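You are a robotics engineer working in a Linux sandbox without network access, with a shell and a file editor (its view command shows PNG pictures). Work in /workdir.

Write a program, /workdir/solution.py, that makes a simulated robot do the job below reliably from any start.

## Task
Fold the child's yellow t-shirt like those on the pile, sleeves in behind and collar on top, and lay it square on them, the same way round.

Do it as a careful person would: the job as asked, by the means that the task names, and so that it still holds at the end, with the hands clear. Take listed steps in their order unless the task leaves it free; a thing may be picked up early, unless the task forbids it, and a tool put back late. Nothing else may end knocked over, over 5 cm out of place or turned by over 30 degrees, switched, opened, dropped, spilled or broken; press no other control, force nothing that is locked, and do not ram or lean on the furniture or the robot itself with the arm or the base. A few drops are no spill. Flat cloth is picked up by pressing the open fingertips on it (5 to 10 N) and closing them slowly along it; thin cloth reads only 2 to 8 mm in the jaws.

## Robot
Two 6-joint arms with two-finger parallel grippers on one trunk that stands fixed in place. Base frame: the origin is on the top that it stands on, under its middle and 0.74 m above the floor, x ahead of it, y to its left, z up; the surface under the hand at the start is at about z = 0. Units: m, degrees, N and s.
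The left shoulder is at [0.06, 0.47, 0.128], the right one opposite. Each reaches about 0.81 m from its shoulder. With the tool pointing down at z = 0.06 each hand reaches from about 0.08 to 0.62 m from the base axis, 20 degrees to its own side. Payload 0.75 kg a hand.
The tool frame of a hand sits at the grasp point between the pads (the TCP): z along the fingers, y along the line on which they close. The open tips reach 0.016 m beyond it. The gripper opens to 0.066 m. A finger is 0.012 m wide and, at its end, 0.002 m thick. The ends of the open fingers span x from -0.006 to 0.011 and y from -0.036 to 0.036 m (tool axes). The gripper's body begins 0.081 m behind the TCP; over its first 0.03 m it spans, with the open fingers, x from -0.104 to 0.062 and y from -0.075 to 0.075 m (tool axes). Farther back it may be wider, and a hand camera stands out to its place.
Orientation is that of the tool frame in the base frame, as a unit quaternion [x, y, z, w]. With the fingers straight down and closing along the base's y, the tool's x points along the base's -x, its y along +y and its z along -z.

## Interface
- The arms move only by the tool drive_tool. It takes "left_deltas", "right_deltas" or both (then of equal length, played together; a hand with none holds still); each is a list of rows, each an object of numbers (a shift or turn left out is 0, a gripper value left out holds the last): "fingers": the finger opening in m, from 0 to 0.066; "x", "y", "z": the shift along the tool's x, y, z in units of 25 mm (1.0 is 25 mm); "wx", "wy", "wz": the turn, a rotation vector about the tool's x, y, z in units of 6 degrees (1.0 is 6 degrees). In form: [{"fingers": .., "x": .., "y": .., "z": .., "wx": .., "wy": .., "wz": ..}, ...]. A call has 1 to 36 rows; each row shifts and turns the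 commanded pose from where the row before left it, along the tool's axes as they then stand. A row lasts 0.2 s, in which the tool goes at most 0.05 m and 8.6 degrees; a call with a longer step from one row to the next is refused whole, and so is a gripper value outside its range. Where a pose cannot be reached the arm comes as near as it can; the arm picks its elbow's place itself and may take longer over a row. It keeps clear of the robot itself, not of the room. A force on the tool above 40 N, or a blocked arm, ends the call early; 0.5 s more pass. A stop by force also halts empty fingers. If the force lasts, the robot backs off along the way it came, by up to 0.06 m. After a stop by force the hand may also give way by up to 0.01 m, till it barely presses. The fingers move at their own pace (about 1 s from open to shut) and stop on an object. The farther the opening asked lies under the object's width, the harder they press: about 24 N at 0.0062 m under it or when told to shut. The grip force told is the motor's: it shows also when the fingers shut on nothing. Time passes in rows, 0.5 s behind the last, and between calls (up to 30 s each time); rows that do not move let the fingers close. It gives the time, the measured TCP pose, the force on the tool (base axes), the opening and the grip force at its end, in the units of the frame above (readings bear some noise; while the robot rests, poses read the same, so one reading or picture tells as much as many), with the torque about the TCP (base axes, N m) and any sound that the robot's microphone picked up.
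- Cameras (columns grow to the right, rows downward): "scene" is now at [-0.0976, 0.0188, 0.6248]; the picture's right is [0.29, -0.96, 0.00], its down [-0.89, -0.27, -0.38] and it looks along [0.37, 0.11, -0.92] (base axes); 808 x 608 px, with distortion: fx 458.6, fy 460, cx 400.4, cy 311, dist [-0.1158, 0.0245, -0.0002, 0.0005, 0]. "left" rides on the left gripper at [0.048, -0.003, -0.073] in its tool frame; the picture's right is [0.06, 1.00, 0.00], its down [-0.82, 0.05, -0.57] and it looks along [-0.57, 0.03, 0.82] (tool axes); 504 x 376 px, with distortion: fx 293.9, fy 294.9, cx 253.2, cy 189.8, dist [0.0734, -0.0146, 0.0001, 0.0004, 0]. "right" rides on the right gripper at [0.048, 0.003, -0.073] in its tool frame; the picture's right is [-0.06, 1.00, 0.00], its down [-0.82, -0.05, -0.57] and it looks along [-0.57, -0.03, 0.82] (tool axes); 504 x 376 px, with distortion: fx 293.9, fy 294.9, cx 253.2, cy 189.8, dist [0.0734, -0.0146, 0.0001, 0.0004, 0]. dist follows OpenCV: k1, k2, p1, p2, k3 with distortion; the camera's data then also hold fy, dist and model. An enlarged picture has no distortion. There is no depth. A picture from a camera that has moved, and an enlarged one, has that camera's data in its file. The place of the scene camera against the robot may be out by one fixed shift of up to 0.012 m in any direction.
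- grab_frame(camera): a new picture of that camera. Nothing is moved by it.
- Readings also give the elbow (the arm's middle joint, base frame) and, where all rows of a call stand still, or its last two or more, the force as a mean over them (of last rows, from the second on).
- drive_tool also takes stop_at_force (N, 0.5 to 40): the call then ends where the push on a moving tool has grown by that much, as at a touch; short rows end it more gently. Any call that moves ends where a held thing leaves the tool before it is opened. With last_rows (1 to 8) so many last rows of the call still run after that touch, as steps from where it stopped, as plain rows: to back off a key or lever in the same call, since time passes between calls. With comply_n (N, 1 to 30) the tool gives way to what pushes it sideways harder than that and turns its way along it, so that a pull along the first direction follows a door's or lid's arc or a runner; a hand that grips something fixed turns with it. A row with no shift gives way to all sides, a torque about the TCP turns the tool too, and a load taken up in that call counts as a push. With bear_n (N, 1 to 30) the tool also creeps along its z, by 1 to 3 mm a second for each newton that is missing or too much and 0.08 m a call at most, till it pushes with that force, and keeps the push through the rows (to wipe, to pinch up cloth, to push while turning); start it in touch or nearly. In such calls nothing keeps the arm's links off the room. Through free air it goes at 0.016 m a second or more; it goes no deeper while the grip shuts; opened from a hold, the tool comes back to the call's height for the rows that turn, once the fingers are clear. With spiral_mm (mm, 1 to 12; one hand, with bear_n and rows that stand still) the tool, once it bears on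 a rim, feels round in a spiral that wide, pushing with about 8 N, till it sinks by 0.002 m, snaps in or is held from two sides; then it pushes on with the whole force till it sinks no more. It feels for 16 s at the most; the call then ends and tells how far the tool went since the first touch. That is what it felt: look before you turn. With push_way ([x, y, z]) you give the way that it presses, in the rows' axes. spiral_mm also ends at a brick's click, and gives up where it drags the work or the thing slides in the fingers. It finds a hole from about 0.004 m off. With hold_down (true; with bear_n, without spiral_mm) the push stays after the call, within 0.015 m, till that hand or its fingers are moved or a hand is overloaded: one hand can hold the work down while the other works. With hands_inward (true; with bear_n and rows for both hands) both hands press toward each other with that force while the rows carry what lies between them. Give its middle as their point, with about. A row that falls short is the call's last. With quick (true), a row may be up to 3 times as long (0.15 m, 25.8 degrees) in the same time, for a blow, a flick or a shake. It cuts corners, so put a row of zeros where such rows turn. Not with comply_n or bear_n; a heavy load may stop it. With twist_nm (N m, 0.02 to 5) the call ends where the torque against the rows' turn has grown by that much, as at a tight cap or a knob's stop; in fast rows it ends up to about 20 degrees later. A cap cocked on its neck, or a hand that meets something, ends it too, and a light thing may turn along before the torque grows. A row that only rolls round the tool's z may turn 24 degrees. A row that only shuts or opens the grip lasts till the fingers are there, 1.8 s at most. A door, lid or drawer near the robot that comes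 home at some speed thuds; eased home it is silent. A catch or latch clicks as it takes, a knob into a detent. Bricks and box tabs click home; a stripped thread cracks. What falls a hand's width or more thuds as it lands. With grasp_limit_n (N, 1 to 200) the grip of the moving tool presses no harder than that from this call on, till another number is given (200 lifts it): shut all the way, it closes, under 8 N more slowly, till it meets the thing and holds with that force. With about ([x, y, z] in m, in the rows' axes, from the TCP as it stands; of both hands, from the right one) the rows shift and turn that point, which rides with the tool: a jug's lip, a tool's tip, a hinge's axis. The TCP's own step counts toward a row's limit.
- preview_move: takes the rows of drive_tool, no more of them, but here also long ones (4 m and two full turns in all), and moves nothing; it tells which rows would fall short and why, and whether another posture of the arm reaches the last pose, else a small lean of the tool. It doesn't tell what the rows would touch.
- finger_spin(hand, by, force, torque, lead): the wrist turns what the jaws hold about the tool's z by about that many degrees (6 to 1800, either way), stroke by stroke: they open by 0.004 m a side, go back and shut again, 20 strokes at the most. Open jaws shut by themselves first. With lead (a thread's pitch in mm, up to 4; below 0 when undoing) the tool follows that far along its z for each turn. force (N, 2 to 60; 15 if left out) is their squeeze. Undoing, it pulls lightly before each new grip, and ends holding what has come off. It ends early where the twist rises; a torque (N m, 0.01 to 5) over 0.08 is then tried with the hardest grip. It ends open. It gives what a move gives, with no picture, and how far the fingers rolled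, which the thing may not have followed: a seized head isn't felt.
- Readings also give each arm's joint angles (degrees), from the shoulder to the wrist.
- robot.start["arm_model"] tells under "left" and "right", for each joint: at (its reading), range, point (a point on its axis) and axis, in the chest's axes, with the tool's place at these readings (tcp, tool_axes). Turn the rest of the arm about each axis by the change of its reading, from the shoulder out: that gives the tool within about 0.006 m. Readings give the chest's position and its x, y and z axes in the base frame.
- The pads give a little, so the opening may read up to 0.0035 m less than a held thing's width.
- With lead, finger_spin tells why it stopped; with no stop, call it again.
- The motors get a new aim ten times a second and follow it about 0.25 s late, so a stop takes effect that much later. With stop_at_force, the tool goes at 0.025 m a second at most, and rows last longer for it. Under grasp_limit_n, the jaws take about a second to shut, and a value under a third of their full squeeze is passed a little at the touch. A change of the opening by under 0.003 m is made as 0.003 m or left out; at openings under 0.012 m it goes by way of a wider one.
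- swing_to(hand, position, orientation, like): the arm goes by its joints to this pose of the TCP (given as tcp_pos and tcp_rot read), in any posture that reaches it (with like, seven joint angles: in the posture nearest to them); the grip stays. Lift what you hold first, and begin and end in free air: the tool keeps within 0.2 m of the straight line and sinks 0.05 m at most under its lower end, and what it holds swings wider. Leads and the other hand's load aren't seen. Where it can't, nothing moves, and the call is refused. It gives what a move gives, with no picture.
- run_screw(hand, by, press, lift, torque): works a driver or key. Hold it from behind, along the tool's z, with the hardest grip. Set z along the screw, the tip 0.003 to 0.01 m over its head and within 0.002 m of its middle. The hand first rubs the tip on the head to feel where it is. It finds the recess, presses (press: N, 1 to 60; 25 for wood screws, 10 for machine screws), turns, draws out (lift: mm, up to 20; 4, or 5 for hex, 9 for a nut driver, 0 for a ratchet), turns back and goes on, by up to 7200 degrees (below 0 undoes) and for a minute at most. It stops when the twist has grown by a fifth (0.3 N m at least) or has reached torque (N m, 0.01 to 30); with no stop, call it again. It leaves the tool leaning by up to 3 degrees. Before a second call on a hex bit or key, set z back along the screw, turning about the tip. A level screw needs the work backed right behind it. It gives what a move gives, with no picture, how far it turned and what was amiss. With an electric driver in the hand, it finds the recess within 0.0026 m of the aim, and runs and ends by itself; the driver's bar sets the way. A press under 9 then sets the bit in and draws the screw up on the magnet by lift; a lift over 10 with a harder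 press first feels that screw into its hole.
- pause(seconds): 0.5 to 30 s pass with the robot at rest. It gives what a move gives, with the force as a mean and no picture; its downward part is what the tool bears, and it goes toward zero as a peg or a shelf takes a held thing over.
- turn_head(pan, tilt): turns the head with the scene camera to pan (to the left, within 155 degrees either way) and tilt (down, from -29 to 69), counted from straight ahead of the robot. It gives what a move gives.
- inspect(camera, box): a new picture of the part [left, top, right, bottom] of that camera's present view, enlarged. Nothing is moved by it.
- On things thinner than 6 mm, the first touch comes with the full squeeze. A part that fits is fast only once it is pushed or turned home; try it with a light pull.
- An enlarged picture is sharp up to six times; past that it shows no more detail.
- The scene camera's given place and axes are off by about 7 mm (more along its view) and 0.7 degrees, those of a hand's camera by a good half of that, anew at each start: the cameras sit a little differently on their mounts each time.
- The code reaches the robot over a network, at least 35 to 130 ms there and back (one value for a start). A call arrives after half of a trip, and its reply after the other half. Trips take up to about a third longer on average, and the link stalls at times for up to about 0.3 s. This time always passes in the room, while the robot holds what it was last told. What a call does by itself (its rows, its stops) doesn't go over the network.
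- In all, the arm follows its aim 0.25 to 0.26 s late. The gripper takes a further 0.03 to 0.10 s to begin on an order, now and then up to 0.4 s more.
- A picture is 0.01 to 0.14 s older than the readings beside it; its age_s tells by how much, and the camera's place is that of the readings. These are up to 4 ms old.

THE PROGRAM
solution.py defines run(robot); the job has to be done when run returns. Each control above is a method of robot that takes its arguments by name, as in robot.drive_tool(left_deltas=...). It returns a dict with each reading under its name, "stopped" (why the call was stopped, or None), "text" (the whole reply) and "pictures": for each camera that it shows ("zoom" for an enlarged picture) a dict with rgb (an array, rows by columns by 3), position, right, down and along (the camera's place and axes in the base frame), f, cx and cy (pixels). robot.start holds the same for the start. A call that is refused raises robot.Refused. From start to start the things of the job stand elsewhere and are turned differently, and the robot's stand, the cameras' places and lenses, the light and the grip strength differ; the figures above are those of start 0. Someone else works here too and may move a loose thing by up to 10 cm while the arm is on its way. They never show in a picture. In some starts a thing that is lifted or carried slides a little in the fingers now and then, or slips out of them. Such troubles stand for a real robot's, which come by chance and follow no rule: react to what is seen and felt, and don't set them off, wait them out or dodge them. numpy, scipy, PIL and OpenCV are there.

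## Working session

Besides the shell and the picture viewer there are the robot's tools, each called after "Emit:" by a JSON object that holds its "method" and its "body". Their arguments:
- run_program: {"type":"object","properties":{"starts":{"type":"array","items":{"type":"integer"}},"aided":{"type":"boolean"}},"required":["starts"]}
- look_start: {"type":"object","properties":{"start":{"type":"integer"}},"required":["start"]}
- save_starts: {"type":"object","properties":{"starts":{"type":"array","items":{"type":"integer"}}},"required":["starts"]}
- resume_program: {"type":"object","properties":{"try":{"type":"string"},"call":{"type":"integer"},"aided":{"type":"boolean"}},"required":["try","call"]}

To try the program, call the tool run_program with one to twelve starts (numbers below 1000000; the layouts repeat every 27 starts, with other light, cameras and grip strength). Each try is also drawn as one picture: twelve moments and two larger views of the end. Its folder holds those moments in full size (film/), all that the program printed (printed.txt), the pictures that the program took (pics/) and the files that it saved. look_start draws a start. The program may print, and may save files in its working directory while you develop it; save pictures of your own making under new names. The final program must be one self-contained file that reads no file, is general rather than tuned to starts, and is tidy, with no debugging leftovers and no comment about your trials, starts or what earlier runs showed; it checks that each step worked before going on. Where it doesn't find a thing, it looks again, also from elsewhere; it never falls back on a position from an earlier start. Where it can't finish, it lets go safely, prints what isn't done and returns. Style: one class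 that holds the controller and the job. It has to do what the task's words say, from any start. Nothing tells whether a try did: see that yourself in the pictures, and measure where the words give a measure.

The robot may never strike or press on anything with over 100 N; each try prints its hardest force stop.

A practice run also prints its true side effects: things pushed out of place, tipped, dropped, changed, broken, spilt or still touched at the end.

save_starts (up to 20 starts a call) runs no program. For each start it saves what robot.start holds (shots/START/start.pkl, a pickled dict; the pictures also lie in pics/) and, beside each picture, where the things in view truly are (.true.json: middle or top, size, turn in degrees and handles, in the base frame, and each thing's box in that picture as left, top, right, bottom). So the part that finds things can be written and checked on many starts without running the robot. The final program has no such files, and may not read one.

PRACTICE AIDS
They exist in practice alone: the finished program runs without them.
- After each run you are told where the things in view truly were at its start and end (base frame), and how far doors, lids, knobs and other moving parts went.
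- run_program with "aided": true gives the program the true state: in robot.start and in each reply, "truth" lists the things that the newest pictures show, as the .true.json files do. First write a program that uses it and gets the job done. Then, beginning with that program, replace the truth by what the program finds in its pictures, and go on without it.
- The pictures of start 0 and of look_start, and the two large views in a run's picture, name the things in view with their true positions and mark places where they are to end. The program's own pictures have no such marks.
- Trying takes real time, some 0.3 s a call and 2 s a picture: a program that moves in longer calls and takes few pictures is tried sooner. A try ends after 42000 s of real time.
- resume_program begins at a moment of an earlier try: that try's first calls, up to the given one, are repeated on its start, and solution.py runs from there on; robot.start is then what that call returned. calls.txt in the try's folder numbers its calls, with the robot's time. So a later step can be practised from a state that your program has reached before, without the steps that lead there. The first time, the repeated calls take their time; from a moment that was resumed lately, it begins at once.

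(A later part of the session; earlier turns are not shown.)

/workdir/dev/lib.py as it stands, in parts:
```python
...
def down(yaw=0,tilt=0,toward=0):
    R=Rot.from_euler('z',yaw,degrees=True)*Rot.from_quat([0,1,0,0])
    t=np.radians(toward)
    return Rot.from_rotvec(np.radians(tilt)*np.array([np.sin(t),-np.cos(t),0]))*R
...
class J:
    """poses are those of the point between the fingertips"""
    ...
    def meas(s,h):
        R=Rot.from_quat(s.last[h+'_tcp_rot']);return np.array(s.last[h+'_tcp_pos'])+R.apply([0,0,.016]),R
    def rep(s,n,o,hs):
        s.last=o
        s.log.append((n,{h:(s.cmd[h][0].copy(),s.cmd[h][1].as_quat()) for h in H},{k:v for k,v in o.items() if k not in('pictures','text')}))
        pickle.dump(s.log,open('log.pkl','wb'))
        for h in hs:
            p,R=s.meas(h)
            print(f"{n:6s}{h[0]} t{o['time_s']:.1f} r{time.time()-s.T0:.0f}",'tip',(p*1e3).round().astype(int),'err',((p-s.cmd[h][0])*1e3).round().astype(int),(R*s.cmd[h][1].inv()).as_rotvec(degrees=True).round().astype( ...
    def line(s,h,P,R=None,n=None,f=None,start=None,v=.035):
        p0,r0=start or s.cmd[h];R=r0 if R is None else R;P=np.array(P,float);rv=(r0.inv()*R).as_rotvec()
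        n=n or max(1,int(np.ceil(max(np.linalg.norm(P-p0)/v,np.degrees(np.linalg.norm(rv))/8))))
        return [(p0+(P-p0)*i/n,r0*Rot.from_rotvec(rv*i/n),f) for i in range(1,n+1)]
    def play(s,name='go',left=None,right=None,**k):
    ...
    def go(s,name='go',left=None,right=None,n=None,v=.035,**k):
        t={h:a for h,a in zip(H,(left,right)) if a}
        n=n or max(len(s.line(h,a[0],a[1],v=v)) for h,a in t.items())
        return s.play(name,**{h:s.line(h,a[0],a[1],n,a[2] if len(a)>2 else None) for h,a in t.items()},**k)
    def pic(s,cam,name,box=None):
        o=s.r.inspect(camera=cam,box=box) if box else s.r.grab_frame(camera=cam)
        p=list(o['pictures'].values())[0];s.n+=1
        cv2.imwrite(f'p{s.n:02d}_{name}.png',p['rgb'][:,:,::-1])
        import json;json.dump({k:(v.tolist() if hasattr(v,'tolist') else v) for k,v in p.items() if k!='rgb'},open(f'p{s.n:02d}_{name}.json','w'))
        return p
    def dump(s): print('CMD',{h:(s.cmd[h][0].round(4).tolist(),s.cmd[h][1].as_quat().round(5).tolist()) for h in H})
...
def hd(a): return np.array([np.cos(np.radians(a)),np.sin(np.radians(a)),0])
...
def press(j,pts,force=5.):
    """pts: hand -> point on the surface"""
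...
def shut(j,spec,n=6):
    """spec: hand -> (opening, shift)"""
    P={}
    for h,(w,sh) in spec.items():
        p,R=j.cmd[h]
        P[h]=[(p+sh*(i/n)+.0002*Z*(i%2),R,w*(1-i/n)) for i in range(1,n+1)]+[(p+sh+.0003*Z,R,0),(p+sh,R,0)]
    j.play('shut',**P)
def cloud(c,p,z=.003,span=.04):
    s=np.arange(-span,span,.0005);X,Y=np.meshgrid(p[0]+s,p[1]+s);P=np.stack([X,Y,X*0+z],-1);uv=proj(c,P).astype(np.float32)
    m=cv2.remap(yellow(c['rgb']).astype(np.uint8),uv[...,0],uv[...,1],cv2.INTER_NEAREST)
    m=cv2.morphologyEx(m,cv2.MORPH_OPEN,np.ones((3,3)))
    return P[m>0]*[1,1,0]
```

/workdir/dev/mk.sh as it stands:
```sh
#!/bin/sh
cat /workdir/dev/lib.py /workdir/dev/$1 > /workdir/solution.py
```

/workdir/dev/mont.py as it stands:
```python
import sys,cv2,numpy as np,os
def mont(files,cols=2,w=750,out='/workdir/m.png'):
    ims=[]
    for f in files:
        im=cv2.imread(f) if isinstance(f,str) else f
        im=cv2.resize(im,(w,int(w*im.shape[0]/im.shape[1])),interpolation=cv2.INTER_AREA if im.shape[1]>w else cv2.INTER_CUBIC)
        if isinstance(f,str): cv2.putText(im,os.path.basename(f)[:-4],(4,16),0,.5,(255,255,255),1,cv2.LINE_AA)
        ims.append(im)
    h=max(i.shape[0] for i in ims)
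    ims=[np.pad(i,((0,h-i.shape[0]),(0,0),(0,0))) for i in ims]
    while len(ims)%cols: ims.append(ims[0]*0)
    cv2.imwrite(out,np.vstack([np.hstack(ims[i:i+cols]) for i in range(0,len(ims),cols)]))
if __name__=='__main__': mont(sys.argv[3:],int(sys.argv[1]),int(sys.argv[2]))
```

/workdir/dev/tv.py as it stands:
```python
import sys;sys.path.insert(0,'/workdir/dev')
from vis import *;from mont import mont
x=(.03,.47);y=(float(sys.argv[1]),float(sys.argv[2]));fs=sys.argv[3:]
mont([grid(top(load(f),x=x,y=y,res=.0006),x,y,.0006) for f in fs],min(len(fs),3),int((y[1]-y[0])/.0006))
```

View /workdir/m.png

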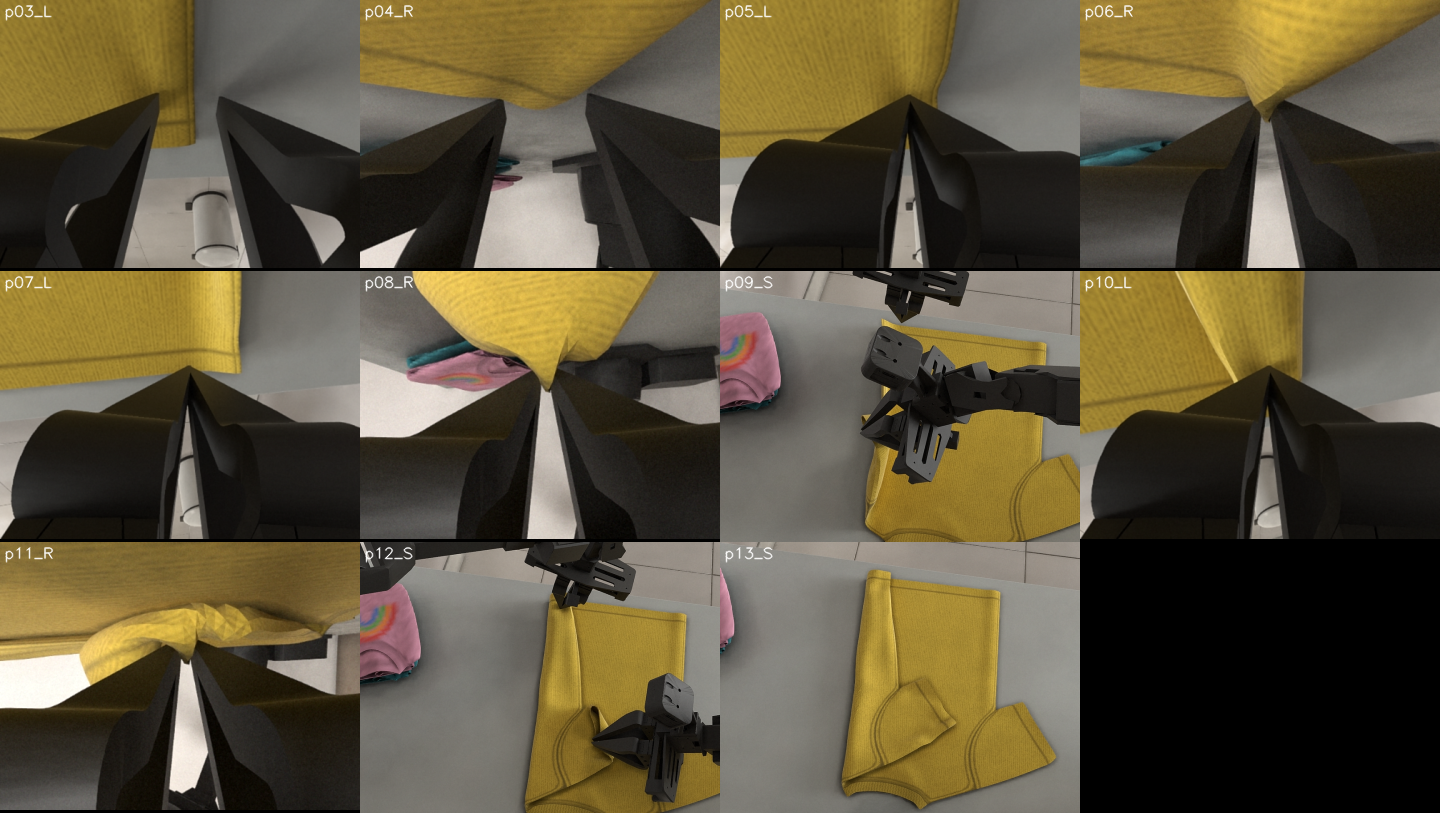

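View /workdir/c.png

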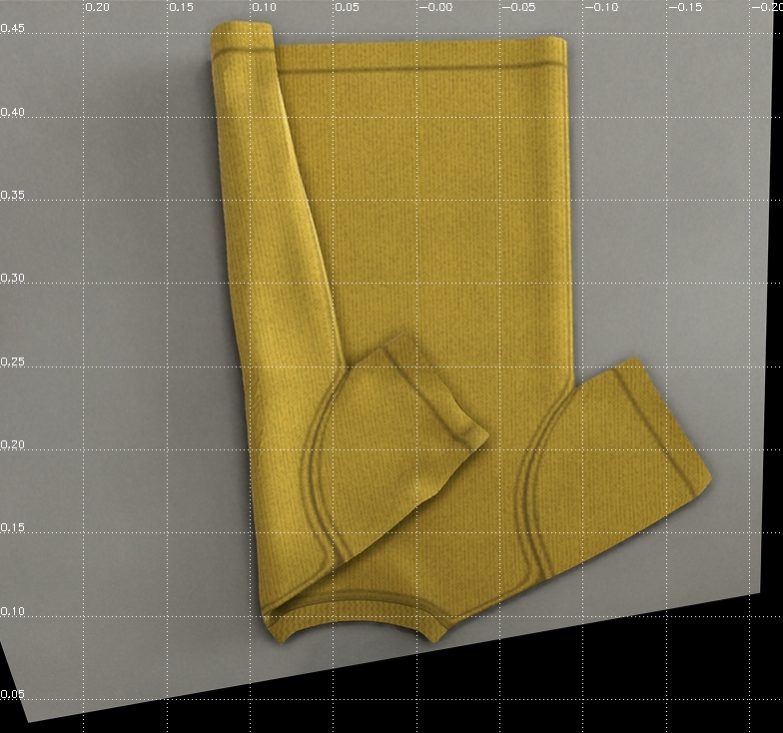

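```bash
cd /workdir; cat > dev/e5.py <<'EOF'
def side(j,sg,tip,hem,travel,two):
    far,near=('right','left') if sg>0 else ('left','right')
    RR=down(90*sg,40,90*sg);b=np.array(tip)-.01*hd(90*sg)
    RL=down(45*sg);a=np.array(hem)
    N=lambda *t:{near:t} if two else {}
    j.go('over',**{far:(b+.1*Z,RR,.066)},**N(a+.1*Z,RL,.066),v=.045)
    j.go('low',**{far:(b+.028*Z,RR)},**N(a+.02*Z,RL),v=.025)
    C=cloud(j.pic(far,'far'),b);tip=C[np.argmax(C@hd(105*sg))];b=tip-.008*hd(105*sg)
    if two:
        C=cloud(j.pic(near,'near'),a);hem=C[np.argmax(C@hd(45*sg))];a=hem-.014*hd(45*sg)
    print(tip,hem)
    j.go('low',**{far:(b+.022*Z,RR,.036)},**N(a+.013*Z,RL,.04),n=3)
    press(j,{far:b+.005*Z,**({near:a} if two else {})})
    if two: j.pic(near,'near')
    shut(j,{far:(.036,0*Z),**N(.04,0*Z)})
    j.pic(far,'far')
    if two: j.pic(near,'near')
    yf=b[1]-sg*travel/2
    def arc(p,R,ph,k,dx=0,extra=0):
        d=p[1]-yf+sg*extra
        return (np.array([p[0]+dx*ph/np.pi,p[1]+d*(np.cos(ph)-1),.006+(k*abs(d)+.012)*np.sin(ph)+.008*ph/np.pi]),R,0)
    ph=np.linspace(0,np.pi,15)[1:]
    P={far:[arc(b,down(90*sg,40+22*t/np.pi,90*sg),t,.8,dx=-.008) for t in ph]}
    if two: P[near]=[arc(a,down(sg*(45+45*t/np.pi),15*t/np.pi,90*sg),t,.8) for t in ph]
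    j.play('fold',**P)
    j.pic('scene','S',[240,180,580,435])
    j.play('open',**{h:j.line(h,j.cmd[h][0]-.005*hd(90*sg)+.003*Z,None,3,.025) for h in P})
    j.go('rise',**{h:(j.cmd[h][0]+.07*Z-.04*hd(90*sg),j.cmd[h][1]) for h in P},v=.025)
    j.go('away',left=([.3,.25,.2],down(-45)),right=([.3,-.2,.2],down(45)),v=.045)
    j.pic('scene','S',[260,200,580,440]);j.dump()
def run(robot):
    j=J(robot)
    robot.turn_head(pan=10,tilt=60)
    side(j,1,[.156,.24,0],[.424,.155,0],.19,False)
    side(j,-1,[.16,-.195,0],[.428,-.11,0],.19,True)
EOF
dev/mk.sh e5.py
```

```text
(no output)
```

Emit:
{"method": "run_program", "body": {"starts": [0], "aided": true}}

```text
start 0: the program ran to its end; ended at 43 s after 34 calls; force stops 0; side effects: none; picture: runs/007_start0/film.png
truly, at the start (base frame, m): yellow t-shirt middle [0.241, 0.02, 0.002], its own corners (two of the hem, then the upper outer ends) [[0.424, 0.155, 0.002], [0.423, -0.114, 0.005], [0.154, -0.189, 0.003], [0.154, 0.229, 0.003]], the middle of its top edge [0.081, 0.02, 0.002], 100% lying open; folded pink t-shirt middle [0.295, 0.366, 0.03], turned 113.0 degrees; folded teal t-shirt middle [0.295, 0.369, 0.01], turned 110.0 degrees
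truly, at the end (base frame, m): yellow t-shirt middle [0.242, 0.01, 0.006], its own corners (two of the hem, then the upper outer ends) [[0.425, 0.078, 0.009], [0.424, -0.065, 0.017], [0.136, -0.065, 0.016], [0.164, -0.015, 0.015]], the middle of its top edge [0.083, 0.016, 0.002], 64% lying open; folded pink t-shirt middle [0.295, 0.366, 0.03], turned 113.0 degrees; folded teal t-shirt middle [0.295, 0.369, 0.01], turned 110.0 degrees
] op 0.0659 
away  r t21.3 r145 tip [ 297 -201  199] err [-3 -1 -1] [0 0 1] F [-5.7, -5.7, -4.4] op 0.0252 
CMD {'left': ([0.3, 0.25, 0.2], [0.38268, 0.92388, -0.0, -0.0]), 'right': ([0.3, -0.2, 0.2], [-0.38268, 0.92388, 0.0, -0.0])}
over  l t24.4 r148 tip [ 163 -180   94] err [ 3  5 -6] [1 0 0] F [-2.2, 12.5, -0.9] op 0.0659 
over  r t24.4 r148 tip [ 424 -109  101] err [-4  1  1] [0 0 1] F [-9.9, -9.7, -2.6] op 0.0659 
low   l t25.8 r149 tip [ 165 -185   30] err [5 0 2] [0 0 0] F [0.1, -1.8, 2.4] op 0.0659 
low   r t25.8 r149 tip [ 428 -105   26] err [0 5 6] [1 0 0] F [1.6, 2.1, 2.2] op 0.0659 
[ 0.1805 -0.1735  0.    ] [ 0.4675 -0.142   0.    ]
low   l t27.1 r155 tip [ 182 -163    5] err [ -1   2 -17] [2 0 0] F [4.0, -14.0, -3.6] op 0.036 
low   r t27.1 r155 tip [ 454 -132   14] err [-3  0  1] [0 0 0] F [-11.0, -8.1, 0.0] op 0.04 
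touch l t28.3 r166 tip [ 182 -167    6] err [ 0 -1  3] [ 0 -1  0] F [-0.4, -1.8, 2.9] op 0.036 
touch r t28.3 r166 tip [ 459 -128    5] err [1 4 7] [1 0 0] F [1.6, 1.3, 2.7] op 0.04 
press l t29.1 r172 tip [ 183 -167    4] err [ 0 -2  5] [ 0 -1  0] F [-1.1, 1.5, 6.1] op 0.036 
press r t29.1 r172 tip [ 459 -128    1] err [1 4 7] [1 0 0] F [1.5, 0.9, 2.6] op 0.04 
press r t29.8 r179 tip [ 459 -128    0] err [ 1  4 11] [1 0 0] F [2.4, 2.1, 9.5] op 0.0406 
press l t30.6 r186 tip [ 183 -168    4] err [ 0 -2  7] [ 0 -1  0] F [-0.4, -0.4, 6.2] op 0.0361 
shut  l t34.2 r231 tip [ 185 -168    3] err [ 2 -2  6] [-1 -1  0] F [0.1, -0.1, 5.6] op 0.0028 
shut  r t34.2 r231 tip [ 456 -131    0] err [-1  2 11] [0 0 0] F [-9.9, -8.0, 10.6] op 0.0 
fold  l t36.5 r263 tip [178 -51  88] err [  3 -75  74] [10 -1 -1] F [2.9, -9.1, -2.6] op 0.0028 
fold  r t36.5 r263 tip [458 -70  72] err [  0 -61  58] [ 8  5 22] F [-4.8, -6.7, 0.1] op 0.0 
open  l t37.9 r278 tip [176 -47  93] err [  2 -76  76] [10  0  0] F [2.0, -7.5, -4.4] op 0.0248 
open  r t37.9 r278 tip [457 -69  73] err [  0 -65  56] [ 7  4 22] F [-1.3, -2.3, -0.6] op 0.0251 
rise  l t38.7 r279 tip [178 -40 113] err [   3 -109   26] [10  0  0] F [2.2, -7.7, -3.0] op 0.0248 
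rise  r t38.7 r279 tip [455 -70  76] err [  -3 -105  -11] [ 7  5 22] F [-3.8, -4.1, 1.2] op 0.0251 
away  l t42.7 r281 tip [301 122 259] err [   1 -128   59] [10  0 -1] F [-6.7, 10.1, -5.9] op 0.0248 
away  r t42.7 r281 tip [ 406 -356  156] err [ 106 -156  -44] [ 8  5 22] F [6.6, 1.8, -0.7] op 0.0251 
CMD {'left': ([0.3, 0.25, 0.2], [0.38268, 0.92388, 0.0, 0.0]), 'right': ([0.3, -0.2, 0.2], [-0.38268, 0.92388, -0.0, 0.0])}
```

```bash
cd /workdir; d=runs/007_start0; ls $d/*.png; grep -A12 -m1 "^low" $d/printed.txt | cut -c1-110; grep -E "^(fold|open|rise)" $d/printed.txt | cut -c1-200|head -4;  python3 dev/tv.py -0.22 0.25 $d/p04_S.png $d/p11_S.png; cp m.png c.png; python3 dev/mont.py 4 360 $d/p0[2356789]*.png $d/p10*.png
```

```text
runs/007_start0/film.png
runs/007_start0/p01_far.png
runs/007_start0/p02_far.png
runs/007_start0/p03_S.png
runs/007_start0/p04_S.png
runs/007_start0/p05_far.png
runs/007_start0/p06_near.png
runs/007_start0/p07_near.png
runs/007_start0/p08_far.png
runs/007_start0/p09_near.png
runs/007_start0/p10_S.png
runs/007_start0/p11_S.png
low   r t5.5 r3 tip [160 231  32] err [4 1 4] [ 0 -1  0] F [-0.3, 2.2, 3.8] op 0.0659 
[0.159 0.244 0.   ] [0.424, 0.155, 0]
low   r t6.8 r5 tip [160 234  19] err [-1 -2 -3] [-1  0  0] F [-3.8, -17.8, 1.0] op 0.036 
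touch r t7.9 r13 tip [161 239   8] err [0 2 5] [ 0 -1  0] F [-1.1, -3.2, 3.9] op 0.036 
press r t8.7 r20 tip [161 239   8] err [0 3 9] [ 0 -1  0] F [0.2, 0.8, 6.2] op 0.0358 
shut  r t12.0 r60 tip [174 238   8] err [13  2  8] [ 1 -1 -1] F [0.9, 1.2, 4.9] op 0.0022 
fold  r t15.5 r108 tip [153  49  20] err [0 3 6] [ 0 -1  0] F [0.3, 2.1, 3.7] op 0.0022 
open  r t16.8 r126 tip [153  44  15] err [ 0  3 -2] [ 0 -1  0] F [0.0, 6.7, -0.3] op 0.0252 
rise  r t18.2 r142 tip [152   4  83] err [-1  3 -4] [ 0 -1  0] F [1.1, 7.1, -5.2] op 0.0252 
away  l t21.3 r145 tip [303 250 199] err [ 3  0 -1] [0 0 1] F [6.6, -5.0, 3.5] op 0.0659 
away  r t21.3 r145 tip [ 297 -201  199] err [-3 -1 -1] [0 0 1] F [-5.7, -5.7, -4.4] op 0.0252 
CMD {'left': ([0.3, 0.25, 0.2], [0.38268, 0.92388, -0.0, -0.0]), 'right': ([0.3, -0.2, 0.2], [-0.38268, 0.9238
over  l t24.4 r148 tip [ 163 -180   94] err [ 3  5 -6] [1 0 0] F [-2.2, 12.5, -0.9] op 0.0659 
fold  r t15.5 r108 tip [153  49  20] err [0 3 6] [ 0 -1  0] F [0.3, 2.1, 3.7] op 0.0022 
open  r t16.8 r126 tip [153  44  15] err [ 0  3 -2] [ 0 -1  0] F [0.0, 6.7, -0.3] op 0.0252 
rise  r t18.2 r142 tip [152   4  83] err [-1  3 -4] [ 0 -1  0] F [1.1, 7.1, -5.2] op 0.0252 
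fold  l t36.5 r263 tip [178 -51  88] err [  3 -75  74] [10 -1 -1] F [2.9, -9.1, -2.6] op 0.0028 
```

View /workdir/m.png

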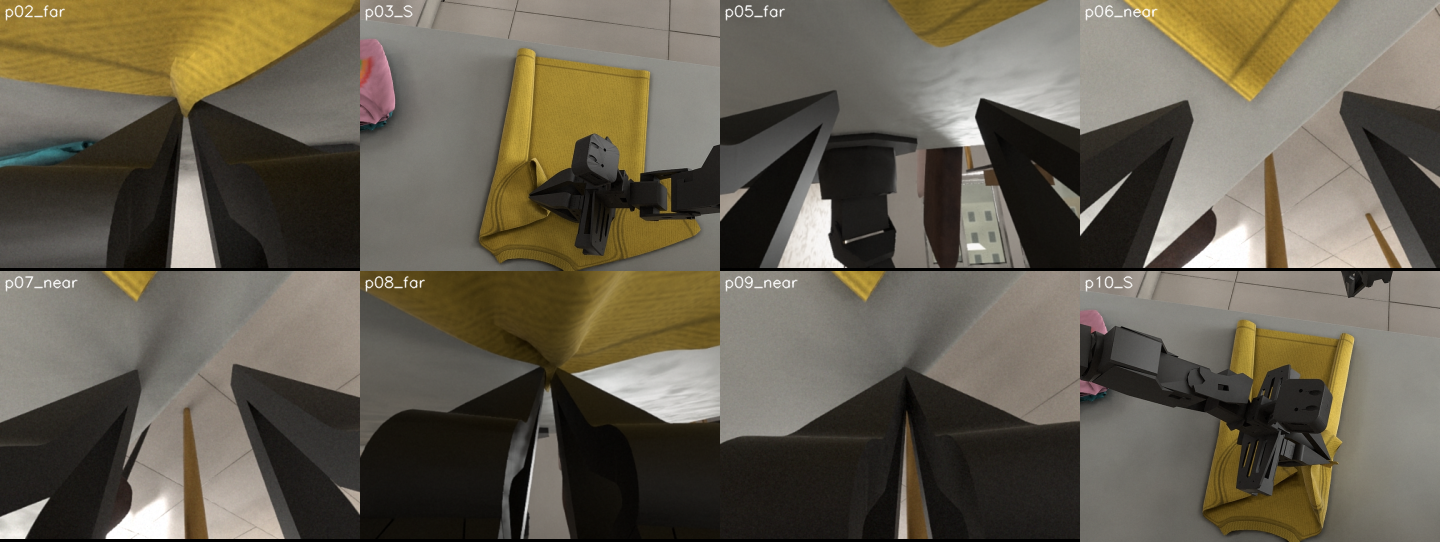

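View /workdir/c.png

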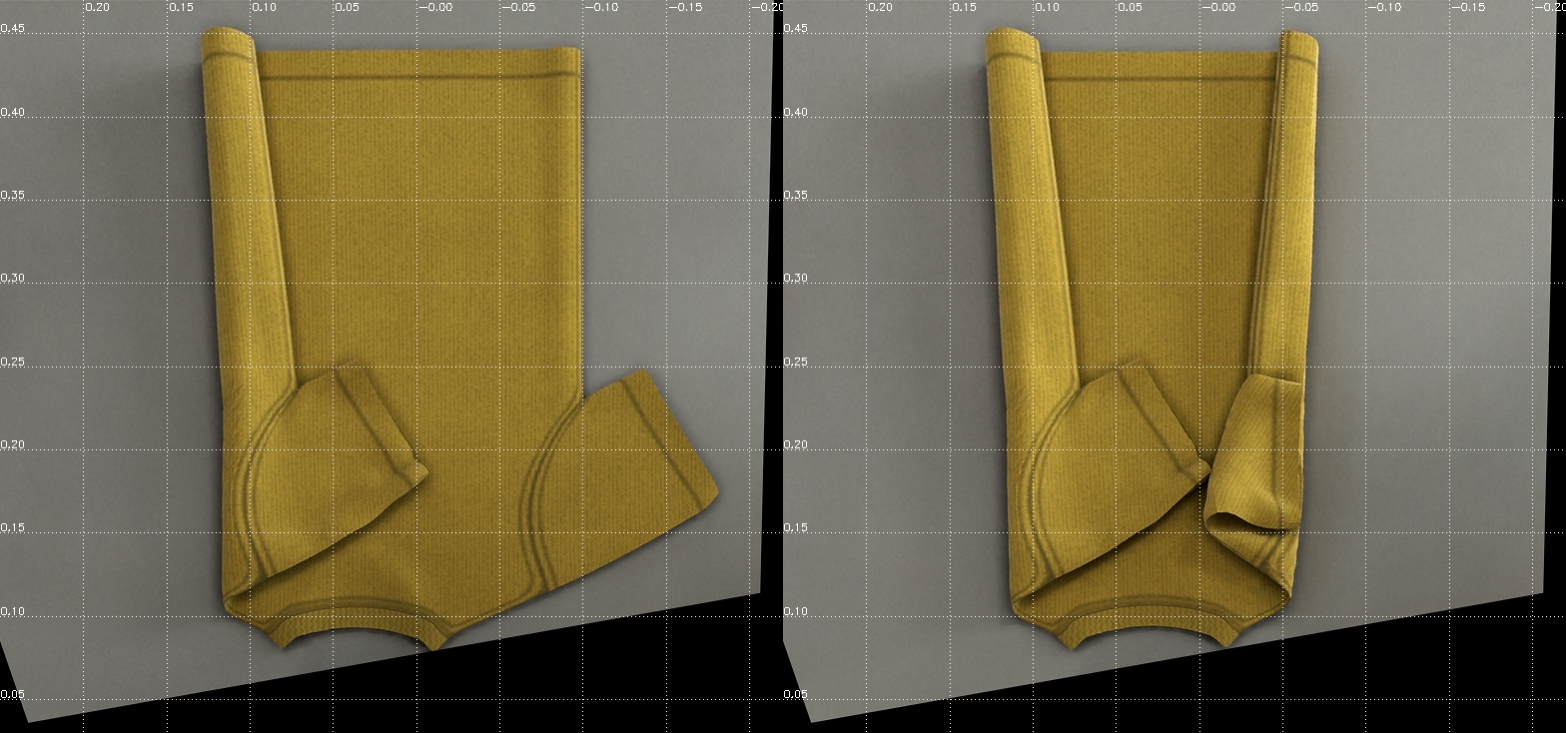

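```bash
cd /workdir; python3 - <<'EOF'
s=open('dev/lib.py').read()
s=s.replace("""        for h in hs:
            p,R=s.meas(h)""","""        for l in o['text'].split('\\n'):
            if not l.startswith(('left_','right_','time_s','chest','head','left joints','right joints','truth')): print('   >>',l[:300])
        for h in hs:
            p,R=s.meas(h)""")
s=s.replace("""    return P[m>0]*[1,1,0]""","""    n,lab,st,_=cv2.connectedComponentsWithStats(m)
    return P[lab==1+np.argmax(st[1:,4])]*[1,1,0]
def truth(j):
    o=j.r.grab_frame(camera='scene');return {t['name'].split()[-2]:t for t in o['truth']}""")
open('dev/lib.py','w').write(s)
EOF
cat > dev/e6.py <<'EOF'
def side(j,sg,travel,dx):
    far='right' if sg>0 else 'left'
    tip=np.array(truth(j)['yellow']['own_corners'][3 if sg>0 else 2])*[1,1,0]
    RR=down(90*sg,40,90*sg);b=tip
    j.go('over',**{far:(b+.1*Z,RR,.066)},v=.045)
    j.go('low',**{far:(b+.028*Z,RR)},v=.025)
    C=cloud(j.pic(far,'far'),b);tip=C[np.argmax(C@hd(105*sg))];b=tip-.008*hd(105*sg)
    print(tip)
    j.go('low',**{far:(b+.024*Z,RR,.036)},n=3)
    press(j,{far:b+.005*Z},4)
    shut(j,{far:(.036,0*Z)})
    j.pic(far,'far')
    d=sg*travel/2
    ph=np.linspace(0,np.pi,15)[1:]
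    j.play('fold',**{far:[(np.array([b[0]+dx*t/np.pi,b[1]+d*(np.cos(t)-1),.006+(.8*abs(d)+.012)*np.sin(t)+.012*t/np.pi]),down(90*sg,40+22*t/np.pi,90*sg),0) for t in ph]})
    j.pic('scene','S',[240,180,580,435])
    h=far
    j.play('open',**{h:j.line(h,j.cmd[h][0]-.005*hd(90*sg)+.003*Z,None,3,.025)})
    j.go('rise',**{h:(j.cmd[h][0]+.07*Z-.04*hd(90*sg),j.cmd[h][1])},v=.025)
    j.go('away',left=([.3,.28,.2],down(-45)),right=([.3,-.24,.2],down(45)),v=.045)
    j.pic('scene','S',[260,200,580,440]);j.dump()
def run(robot):
    j=J(robot)
    robot.turn_head(pan=10,tilt=60)
    side(j,1,.195,-.022)
    side(j,-1,.195,-.022)
EOF
dev/mk.sh e6.py
```

```text
(no output)
```

Emit:
{"method": "run_program", "body": {"starts": [0], "aided": true}}

```text
start 0: the program ran to its end; ended at 42 s after 32 calls; force stops 0; side effects: none; picture: runs/008_start0/film.png
truly, at the start (base frame, m): yellow t-shirt middle [0.241, 0.02, 0.002], its own corners (two of the hem, then the upper outer ends) [[0.424, 0.155, 0.002], [0.423, -0.114, 0.005], [0.154, -0.189, 0.003], [0.154, 0.229, 0.003]], the middle of its top edge [0.081, 0.02, 0.002], 100% lying open; folded pink t-shirt middle [0.295, 0.366, 0.03], turned 113.0 degrees; folded teal t-shirt middle [0.295, 0.369, 0.01], turned 110.0 degrees
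truly, at the end (base frame, m): yellow t-shirt middle [0.238, 0.024, 0.008], its own corners (two of the hem, then the upper outer ends) [[0.382, 0.153, 0.003], [0.376, -0.076, 0.003], [0.122, 0.031, 0.026], [0.158, -0.022, 0.013]], the middle of its top edge [0.09, 0.02, 0.002], 55% lying open; folded pink t-shirt middle [0.295, 0.366, 0.03], turned 113.0 degrees; folded teal t-shirt middle [0.295, 0.369, 0.01], turned 110.0 degrees
over  r t4.4 r4 tip [158 226  95] err [ 4 -3 -5] [-1  0  0] F [-2.9, -17.4, -1.8] op 0.0659 
low   r t5.6 r5 tip [158 230  32] err [4 1 4] [0 0 0] F [-0.2, 2.7, 3.7] op 0.0659 
[0.159  0.2455 0.    ]
low   r t6.8 r6 tip [159 237  21] err [-3 -1 -3] [-1 -1  0] F [-3.4, -18.5, 0.8] op 0.036 
touch r t8.0 r14 tip [161 240   8] err [0 2 5] [0 0 0] F [-1.2, -4.1, 4.2] op 0.0358 
press r t8.8 r24 tip [161 241   8] err [0 3 7] [ 0 -1  0] F [-2.7, -8.7, 6.0] op 0.0358 
shut  r t12.0 r59 tip [173 240   8] err [12  2  7] [ 0 -1 -1] F [0.3, -8.8, 3.9] op 0.0018 
fold  r t15.5 r106 tip [140  46  24] err [1 3 6] [ 0 -1  0] F [0.5, 2.1, 4.1] op 0.0018 
open  r t16.8 r125 tip [139  40  18] err [ 0  2 -3] [ 0 -1  0] F [0.2, 6.1, -3.1] op 0.0248 
rise  r t18.2 r141 tip [139   1  88] err [ 0  3 -3] [ 0 -1  1] F [1.2, 8.5, -5.1] op 0.0248 
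away  l t21.2 r144 tip [300 277 200] err [ 0 -3  0] [0 0 0] F [4.9, -6.3, 2.9] op 0.0659 
away  r t21.2 r144 tip [ 297 -240  199] err [-3  0 -1] [0 0 1] F [-5.4, -4.6, -4.1] op 0.0248 
CMD {'left': ([0.3, 0.28, 0.2], [0.38268, 0.92388, -0.0, -0.0]), 'right': ([0.3, -0.24, 0.2], [-0.38268, 0.92388, 0.0, -0.0])}
over  l t24.6 r148 tip [ 156 -186   95] err [ 3  3 -5] [ 1 -1  0] F [-2.9, 10.3, 0.1] op 0.0659 
low   l t25.7 r149 tip [ 157 -189   31] err [4 0 3] [ 0 -1  0] F [0.1, -2.4, 3.0] op 0.0659 
[ 0.18   -0.1735  0.    ]
low   l t27.0 r157 tip [ 182 -164    8] err [  0   2 -16] [2 0 0] F [3.4, -14.4, -2.9] op 0.036 
touch l t28.2 r172 tip [ 183 -167    6] err [ 1 -1  3] [ 0 -1  0] F [-0.4, -2.0, 2.8] op 0.036 
press l t29.0 r180 tip [ 183 -167    5] err [ 1 -2  6] [ 0 -1  0] F [-0.4, -2.7, 4.1] op 0.036 
press l t29.7 r190 tip [ 183 -168    5] err [ 1 -2  8] [ 0 -1  0] F [-1.4, 2.4, 6.2] op 0.0358 
shut  l t33.3 r242 tip [ 184 -168    4] err [ 2 -3  6] [-1 -1  0] F [-0.6, -0.3, 4.9] op 0.0018 
fold  l t36.8 r292 tip [162  25  26] err [ 2 -4  8] [-1 -1  0] F [0.1, -1.5, 6.3] op 0.0018 
open  l t38.0 r319 tip [160  29  25] err [ 0 -5  4] [-1 -1 -1] F [-0.1, -6.3, -1.0] op 0.0248 
rise  l t39.4 r341 tip [161  72  89] err [ 1 -2 -2] [ 0 -1  0] F [2.6, -7.3, -3.4] op 0.0248 
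away  l t42.1 r346 tip [296 281 199] err [-4  1 -1] [-1  0  0] F [-5.0, 3.8, -4.0] op 0.0248 
away  r t42.1 r346 tip [ 297 -240  199] err [-3  0 -1] [0 0 1] F [-5.8, -5.4, -3.2] op 0.0248 
CMD {'left': ([0.3, 0.28, 0.2], [0.38268, 0.92388, 0.0, -0.0]), 'right': ([0.3, -0.24, 0.2], [-0.38268, 0.92388, 0.0, 0.0])}
```

```bash
cd /workdir; d=runs/008_start0; python3 dev/tv.py -0.22 0.25 $d/p04_S.png $d/p08_S.png; cp m.png c.png; python3 dev/mont.py 1 1200 c.png
```

```text
(no output)
```

View /workdir/m.png

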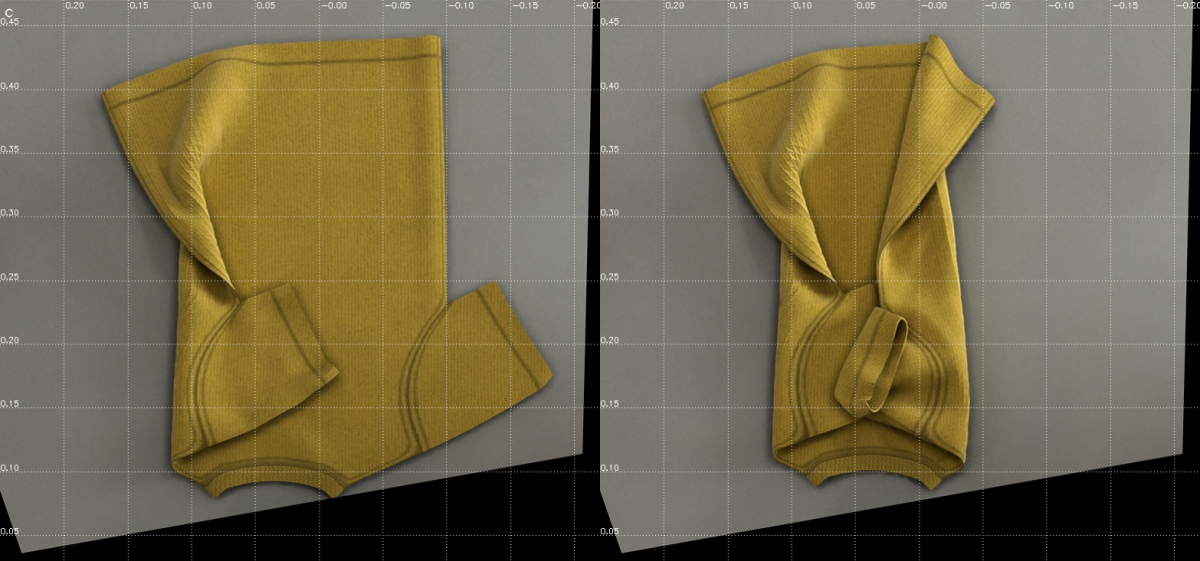

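```bash
cd /workdir; cat > dev/e7.py <<'EOF'
def corner(j,h,p,a,z):
    C=cloud(j.pic(h,h[0]),p,z,.035);s=C@hd(a)
    band=C[(s>s.max()-.012)&(s<s.max()-.006)];t=band@hd(a+90)
    return hd(a)*s.max()+hd(a+90)*(t.max()+t.min())/2
def side(j,sg,half):
    far,near=('right','left') if sg>0 else ('left','right')
    T=np.array(truth(j)['yellow']['own_corners'])*[1,1,0]
    b=T[3 if sg>0 else 2]+.005*hd(90*sg);a=T[0 if sg>0 else 1]-.01*hd(45*sg)
    RR=down(90*sg,38,90*sg);RL=down(45*sg)
    j.go('over',**{far:(b+.1*Z,RR,.066),near:(a+.1*Z,RL,.066)},v=.045)
    j.go('low',**{far:(b+.028*Z,RR),near:(a+.02*Z,RL)},v=.025)
    b=corner(j,far,b,100*sg,.003)-.009*hd(100*sg);a=corner(j,near,a,45*sg,.003)-.013*hd(45*sg)
    print(a,b)
    j.go('low',**{far:(b+.026*Z,RR,.044),near:(a+.016*Z,RL,.044)},n=3)
    press(j,{far:b+.005*Z,near:a},4)
    print('seen',corner(j,far,b,100*sg,j.meas(far)[0][2]-.005)-j.meas(far)[0],corner(j,near,a,45*sg,j.meas(near)[0][2]+.002)-j.meas(near)[0])
    shut(j,{far:(.044,0*Z),near:(.044,0*Z)},7)
    j.pic(far,'far');j.pic(near,'near');j.dump()
    ph=np.linspace(0,np.pi,15)[1:]
    db=sg*(.22-half-.04);da=sg*(.135-half-.014)
    arc=lambda p,d,t,z,dx:np.array([p[0]+dx*t/np.pi,p[1]+d*(np.cos(t)-1),.006+(.8*abs(d)+.012)*np.sin(t)+z*t/np.pi])
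    j.play('fold',**{far:[(arc(b,db,t,.012,-.006),down(90*sg,38+17*t/np.pi,90*sg),0) for t in ph],near:[(arc(a,da,t,.006,.003),down(sg*(45+45*t/np.pi)),0) for t in ph]})
    j.pic('scene','S',[240,180,580,435]);j.pic(near,'near')
    j.play('open',**{h:j.line(h,j.cmd[h][0]-.005*hd(90*sg)+.003*Z,None,3,.025) for h in H})
    j.go('rise',**{far:(j.cmd[far][0]+.07*Z-.04*hd(90*sg),j.cmd[far][1]),near:(j.cmd[near][0]+.05*Z,j.cmd[near][1])},v=.025)
    j.go('away',left=([.3,.28,.2],down(-45)),right=([.3,-.24,.2],down(45)),v=.045)
    j.pic('scene','S',[260,200,580,440]);j.dump()
def run(robot):
    j=J(robot)
    robot.turn_head(pan=10,tilt=60)
    side(j,1,.078)
    side(j,-1,.078)
EOF
dev/mk.sh e7.py
```

```text
(no output)
```

Emit:
{"method": "run_program", "body": {"starts": [0], "aided": true}}

```text
start 0: the program ran to its end; ended at 52 s after 43 calls; force stops 0; side effects: none; picture: runs/009_start0/film.png
truly, at the start (base frame, m): yellow t-shirt middle [0.241, 0.02, 0.002], its own corners (two of the hem, then the upper outer ends) [[0.424, 0.155, 0.002], [0.423, -0.114, 0.005], [0.154, -0.189, 0.003], [0.154, 0.229, 0.003]], the middle of its top edge [0.081, 0.02, 0.002], 100% lying open; folded pink t-shirt middle [0.295, 0.366, 0.03], turned 113.0 degrees; folded teal t-shirt middle [0.295, 0.369, 0.01], turned 110.0 degrees
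truly, at the end (base frame, m): yellow t-shirt middle [0.255, 0.03, 0.01], its own corners (two of the hem, then the upper outer ends) [[0.429, 0.034, 0.024], [0.428, -0.009, 0.017], [0.15, 0.047, 0.023], [0.165, 0.016, 0.015]], the middle of its top edge [0.101, 0.021, 0.002], 40% lying open; folded pink t-shirt middle [0.295, 0.366, 0.03], turned 113.0 degrees; folded teal t-shirt middle [0.295, 0.369, 0.01], turned 110.0 degrees
.1, -1.5, 2.6] op 0.0659 
low   r t33.3 r250 tip [427 -90  28] err [4 0 8] [0 0 0] F [2.1, 1.6, 2.4] op 0.0659 
[ 0.42373654 -0.08623654  0.        ] [ 0.18300102 -0.1612442   0.        ]
low   l t34.6 r258 tip [ 183 -159    9] err [  0   2 -17] [2 0 0] F [2.9, -13.4, -3.0] op 0.044 
low   r t34.6 r258 tip [425 -89  19] err [ 1 -3  3] [0 0 0] F [-9.2, -9.7, -0.7] op 0.044 
touch l t35.8 r274 tip [ 183 -162    4] err [ 0 -1  1] [ 0 -1  0] F [0.2, -2.5, 3.7] op 0.044 
touch r t35.8 r274 tip [428 -86   6] err [4 1 8] [0 0 0] F [1.1, 1.6, 3.8] op 0.044 
press l t36.6 r285 tip [ 183 -162    4] err [ 0 -1  3] [ 0 -1  0] F [-0.5, 0.4, 5.3] op 0.044 
press r t36.6 r285 tip [428 -85   3] err [5 1 7] [0 0 0] F [1.6, 0.8, 3.3] op 0.044 
press r t37.4 r298 tip [428 -85   2] err [5 2 9] [1 0 0] F [2.2, 0.6, 4.7] op 0.0441 
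press r t38.1 r310 tip [428 -85   2] err [ 5  2 11] [1 0 0] F [0.8, -0.2, 6.1] op 0.0442 
seen [ 0.00658597 -0.01577001 -0.00387451] [ 0.00408372 -0.00945193 -0.00160119]
shut  l t42.4 r383 tip [ 186 -162    3] err [ 3 -1  2] [ 0 -1  0] F [-1.3, 3.2, 3.4] op 0.0022 
shut  r t42.4 r383 tip [428 -83   1] err [ 4  3 10] [ 1 -1  0] F [-4.0, -5.5, 5.5] op 0.0024 
CMD {'left': ([0.183, -0.1612, 0.0004], [0.66858, 0.66858, -0.23021, 0.23021]), 'right': ([0.4237, -0.0862, -0.0091], [0.38268, 0.92388, 0.0, -0.0])}
fold  l t46.1 r446 tip [182  39  25] err [ 5 -4  7] [-1 -1  0] F [2.0, -0.8, 6.9] op 0.0022 
fold  r t46.1 r446 tip [426   1   7] err [-1  1 -5] [0 0 1] F [3.4, 4.3, 0.6] op 0.0024 
   >> right hand out of reach, approached as far as the arm can: row 2 (row 2: joint 2 at its end (1 is at the shoulder); short by 0.004 m and 0.0 degrees)
open  l t47.3 r470 tip [181  41  24] err [ 4 -7  3] [-1 -1  0] F [1.8, -5.9, 0.3] op 0.0253 
open  r t47.3 r470 tip [427   1  15] err [ 0 -4  0] [0 0 0] F [-5.5, -5.6, 0.6] op 0.0253 
   >> right hand out of reach, approached as far as the arm can: row 2 (row 2: the arm is stretched; short by 0.013 m and 0.0 degrees)
rise  l t48.3 r487 tip [179  64  52] err [  2 -24 -39] [ 0 -1  0] F [1.6, -6.2, -4.4] op 0.0253 
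rise  r t48.3 r487 tip [425  -2  13] err [ -2  -7 -52] [-1  1  0] F [4.2, 6.2, -3.3] op 0.0253 
away  l t52.3 r510 tip [297 259 163] err [ -3 -21 -37] [ 0  0 -1] F [-4.8, 4.0, -2.3] op 0.0253 
away  r t52.3 r510 tip [ 299 -244  159] err [ -1  -4 -41] [0 0 0] F [4.9, 6.5, 1.5] op 0.0253 
CMD {'left': ([0.3, 0.28, 0.2], [0.38268, 0.92388, -0.0, 0.0]), 'right': ([0.3, -0.24, 0.2], [-0.38268, 0.92388, 0.0, 0.0])}
```

```bash
cd /workdir; d=runs/009_start0; head -22 $d/printed.txt | cut -c1-120| tail -16; python3 dev/tv.py -0.22 0.25 $d/p09_S.png $d/p18_S.png; cp m.png c.png; python3 dev/mont.py 1 1200 c.png; cp m.png c.png; python3 dev/mont.py 4 330 $d/p0[45678]*.png $d/p1[23567]*.png
```

```text
low   r t7.4 r9 tip [160 234  23] err [-1 -2 -3] [-1 -1  0] F [-4.7, -19.9, 1.1] op 0.044 
touch l t8.7 r20 tip [414 155   4] err [ 4 -1  6] [-1 -1  0] F [1.8, -0.4, 2.4] op 0.044 
touch r t8.7 r20 tip [161 238   8] err [0 2 5] [ 0 -1  0] F [0.8, 5.0, 9.6] op 0.0437 
press l t9.5 r30 tip [415 155   2] err [ 5 -1  7] [-1 -1  0] F [0.9, -0.8, 5.0] op 0.0441 
seen [-0.00301861  0.01172348 -0.00790134] [ 0.00698227  0.01094423 -0.00170208]
shut  l t18.1 r150 tip [415 154   2] err [ 5 -2  8] [-1 -1  0] F [-1.5, 1.7, 6.2] op 0.0029 
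shut  r t18.1 r150 tip [171 236   8] err [11  0  5] [ 0 -1 -1] F [-1.2, -7.3, 2.8] op 0.0021 
CMD {'left': ([0.4097, 0.1557, -0.0057], [-0.38268, 0.92388, 0.0, -0.0]), 'right': ([0.1605, 0.236, 0.003], [-0.66858, 0
fold  l t21.7 r206 tip [416  71  15] err [3 1 3] [0 0 0] F [-4.4, 6.2, 1.1] op 0.0028 
fold  r t21.7 r206 tip [156  35  24] err [2 3 6] [ 0 -1  0] F [-0.3, 1.4, 3.1] op 0.0021 
open  l t23.2 r228 tip [417  68  16] err [4 3 1] [0 0 0] F [-8.3, 9.9, 0.0] op 0.0248 
open  r t23.2 r228 tip [156  29  18] err [ 1  2 -3] [-1 -1  0] F [1.2, 7.2, -3.4] op 0.0251 
rise  l t24.6 r242 tip [415  70  51] err [  2   5 -14] [1 1 0] F [1.2, -0.3, -4.7] op 0.0248 
rise  r t24.6 r242 tip [155 -10  90] err [ 1  3 -1] [ 0 -1  0] F [2.1, 7.3, -3.5] op 0.0251 
away  l t28.8 r245 tip [301 277 199] err [ 1 -3 -1] [0 0 0] F [4.5, -5.8, 2.5] op 0.0248 
away  r t28.8 r245 tip [ 297 -240  201] err [-3  0  1] [0 0 0] F [-5.6, -4.9, -4.1] op 0.0251 
```

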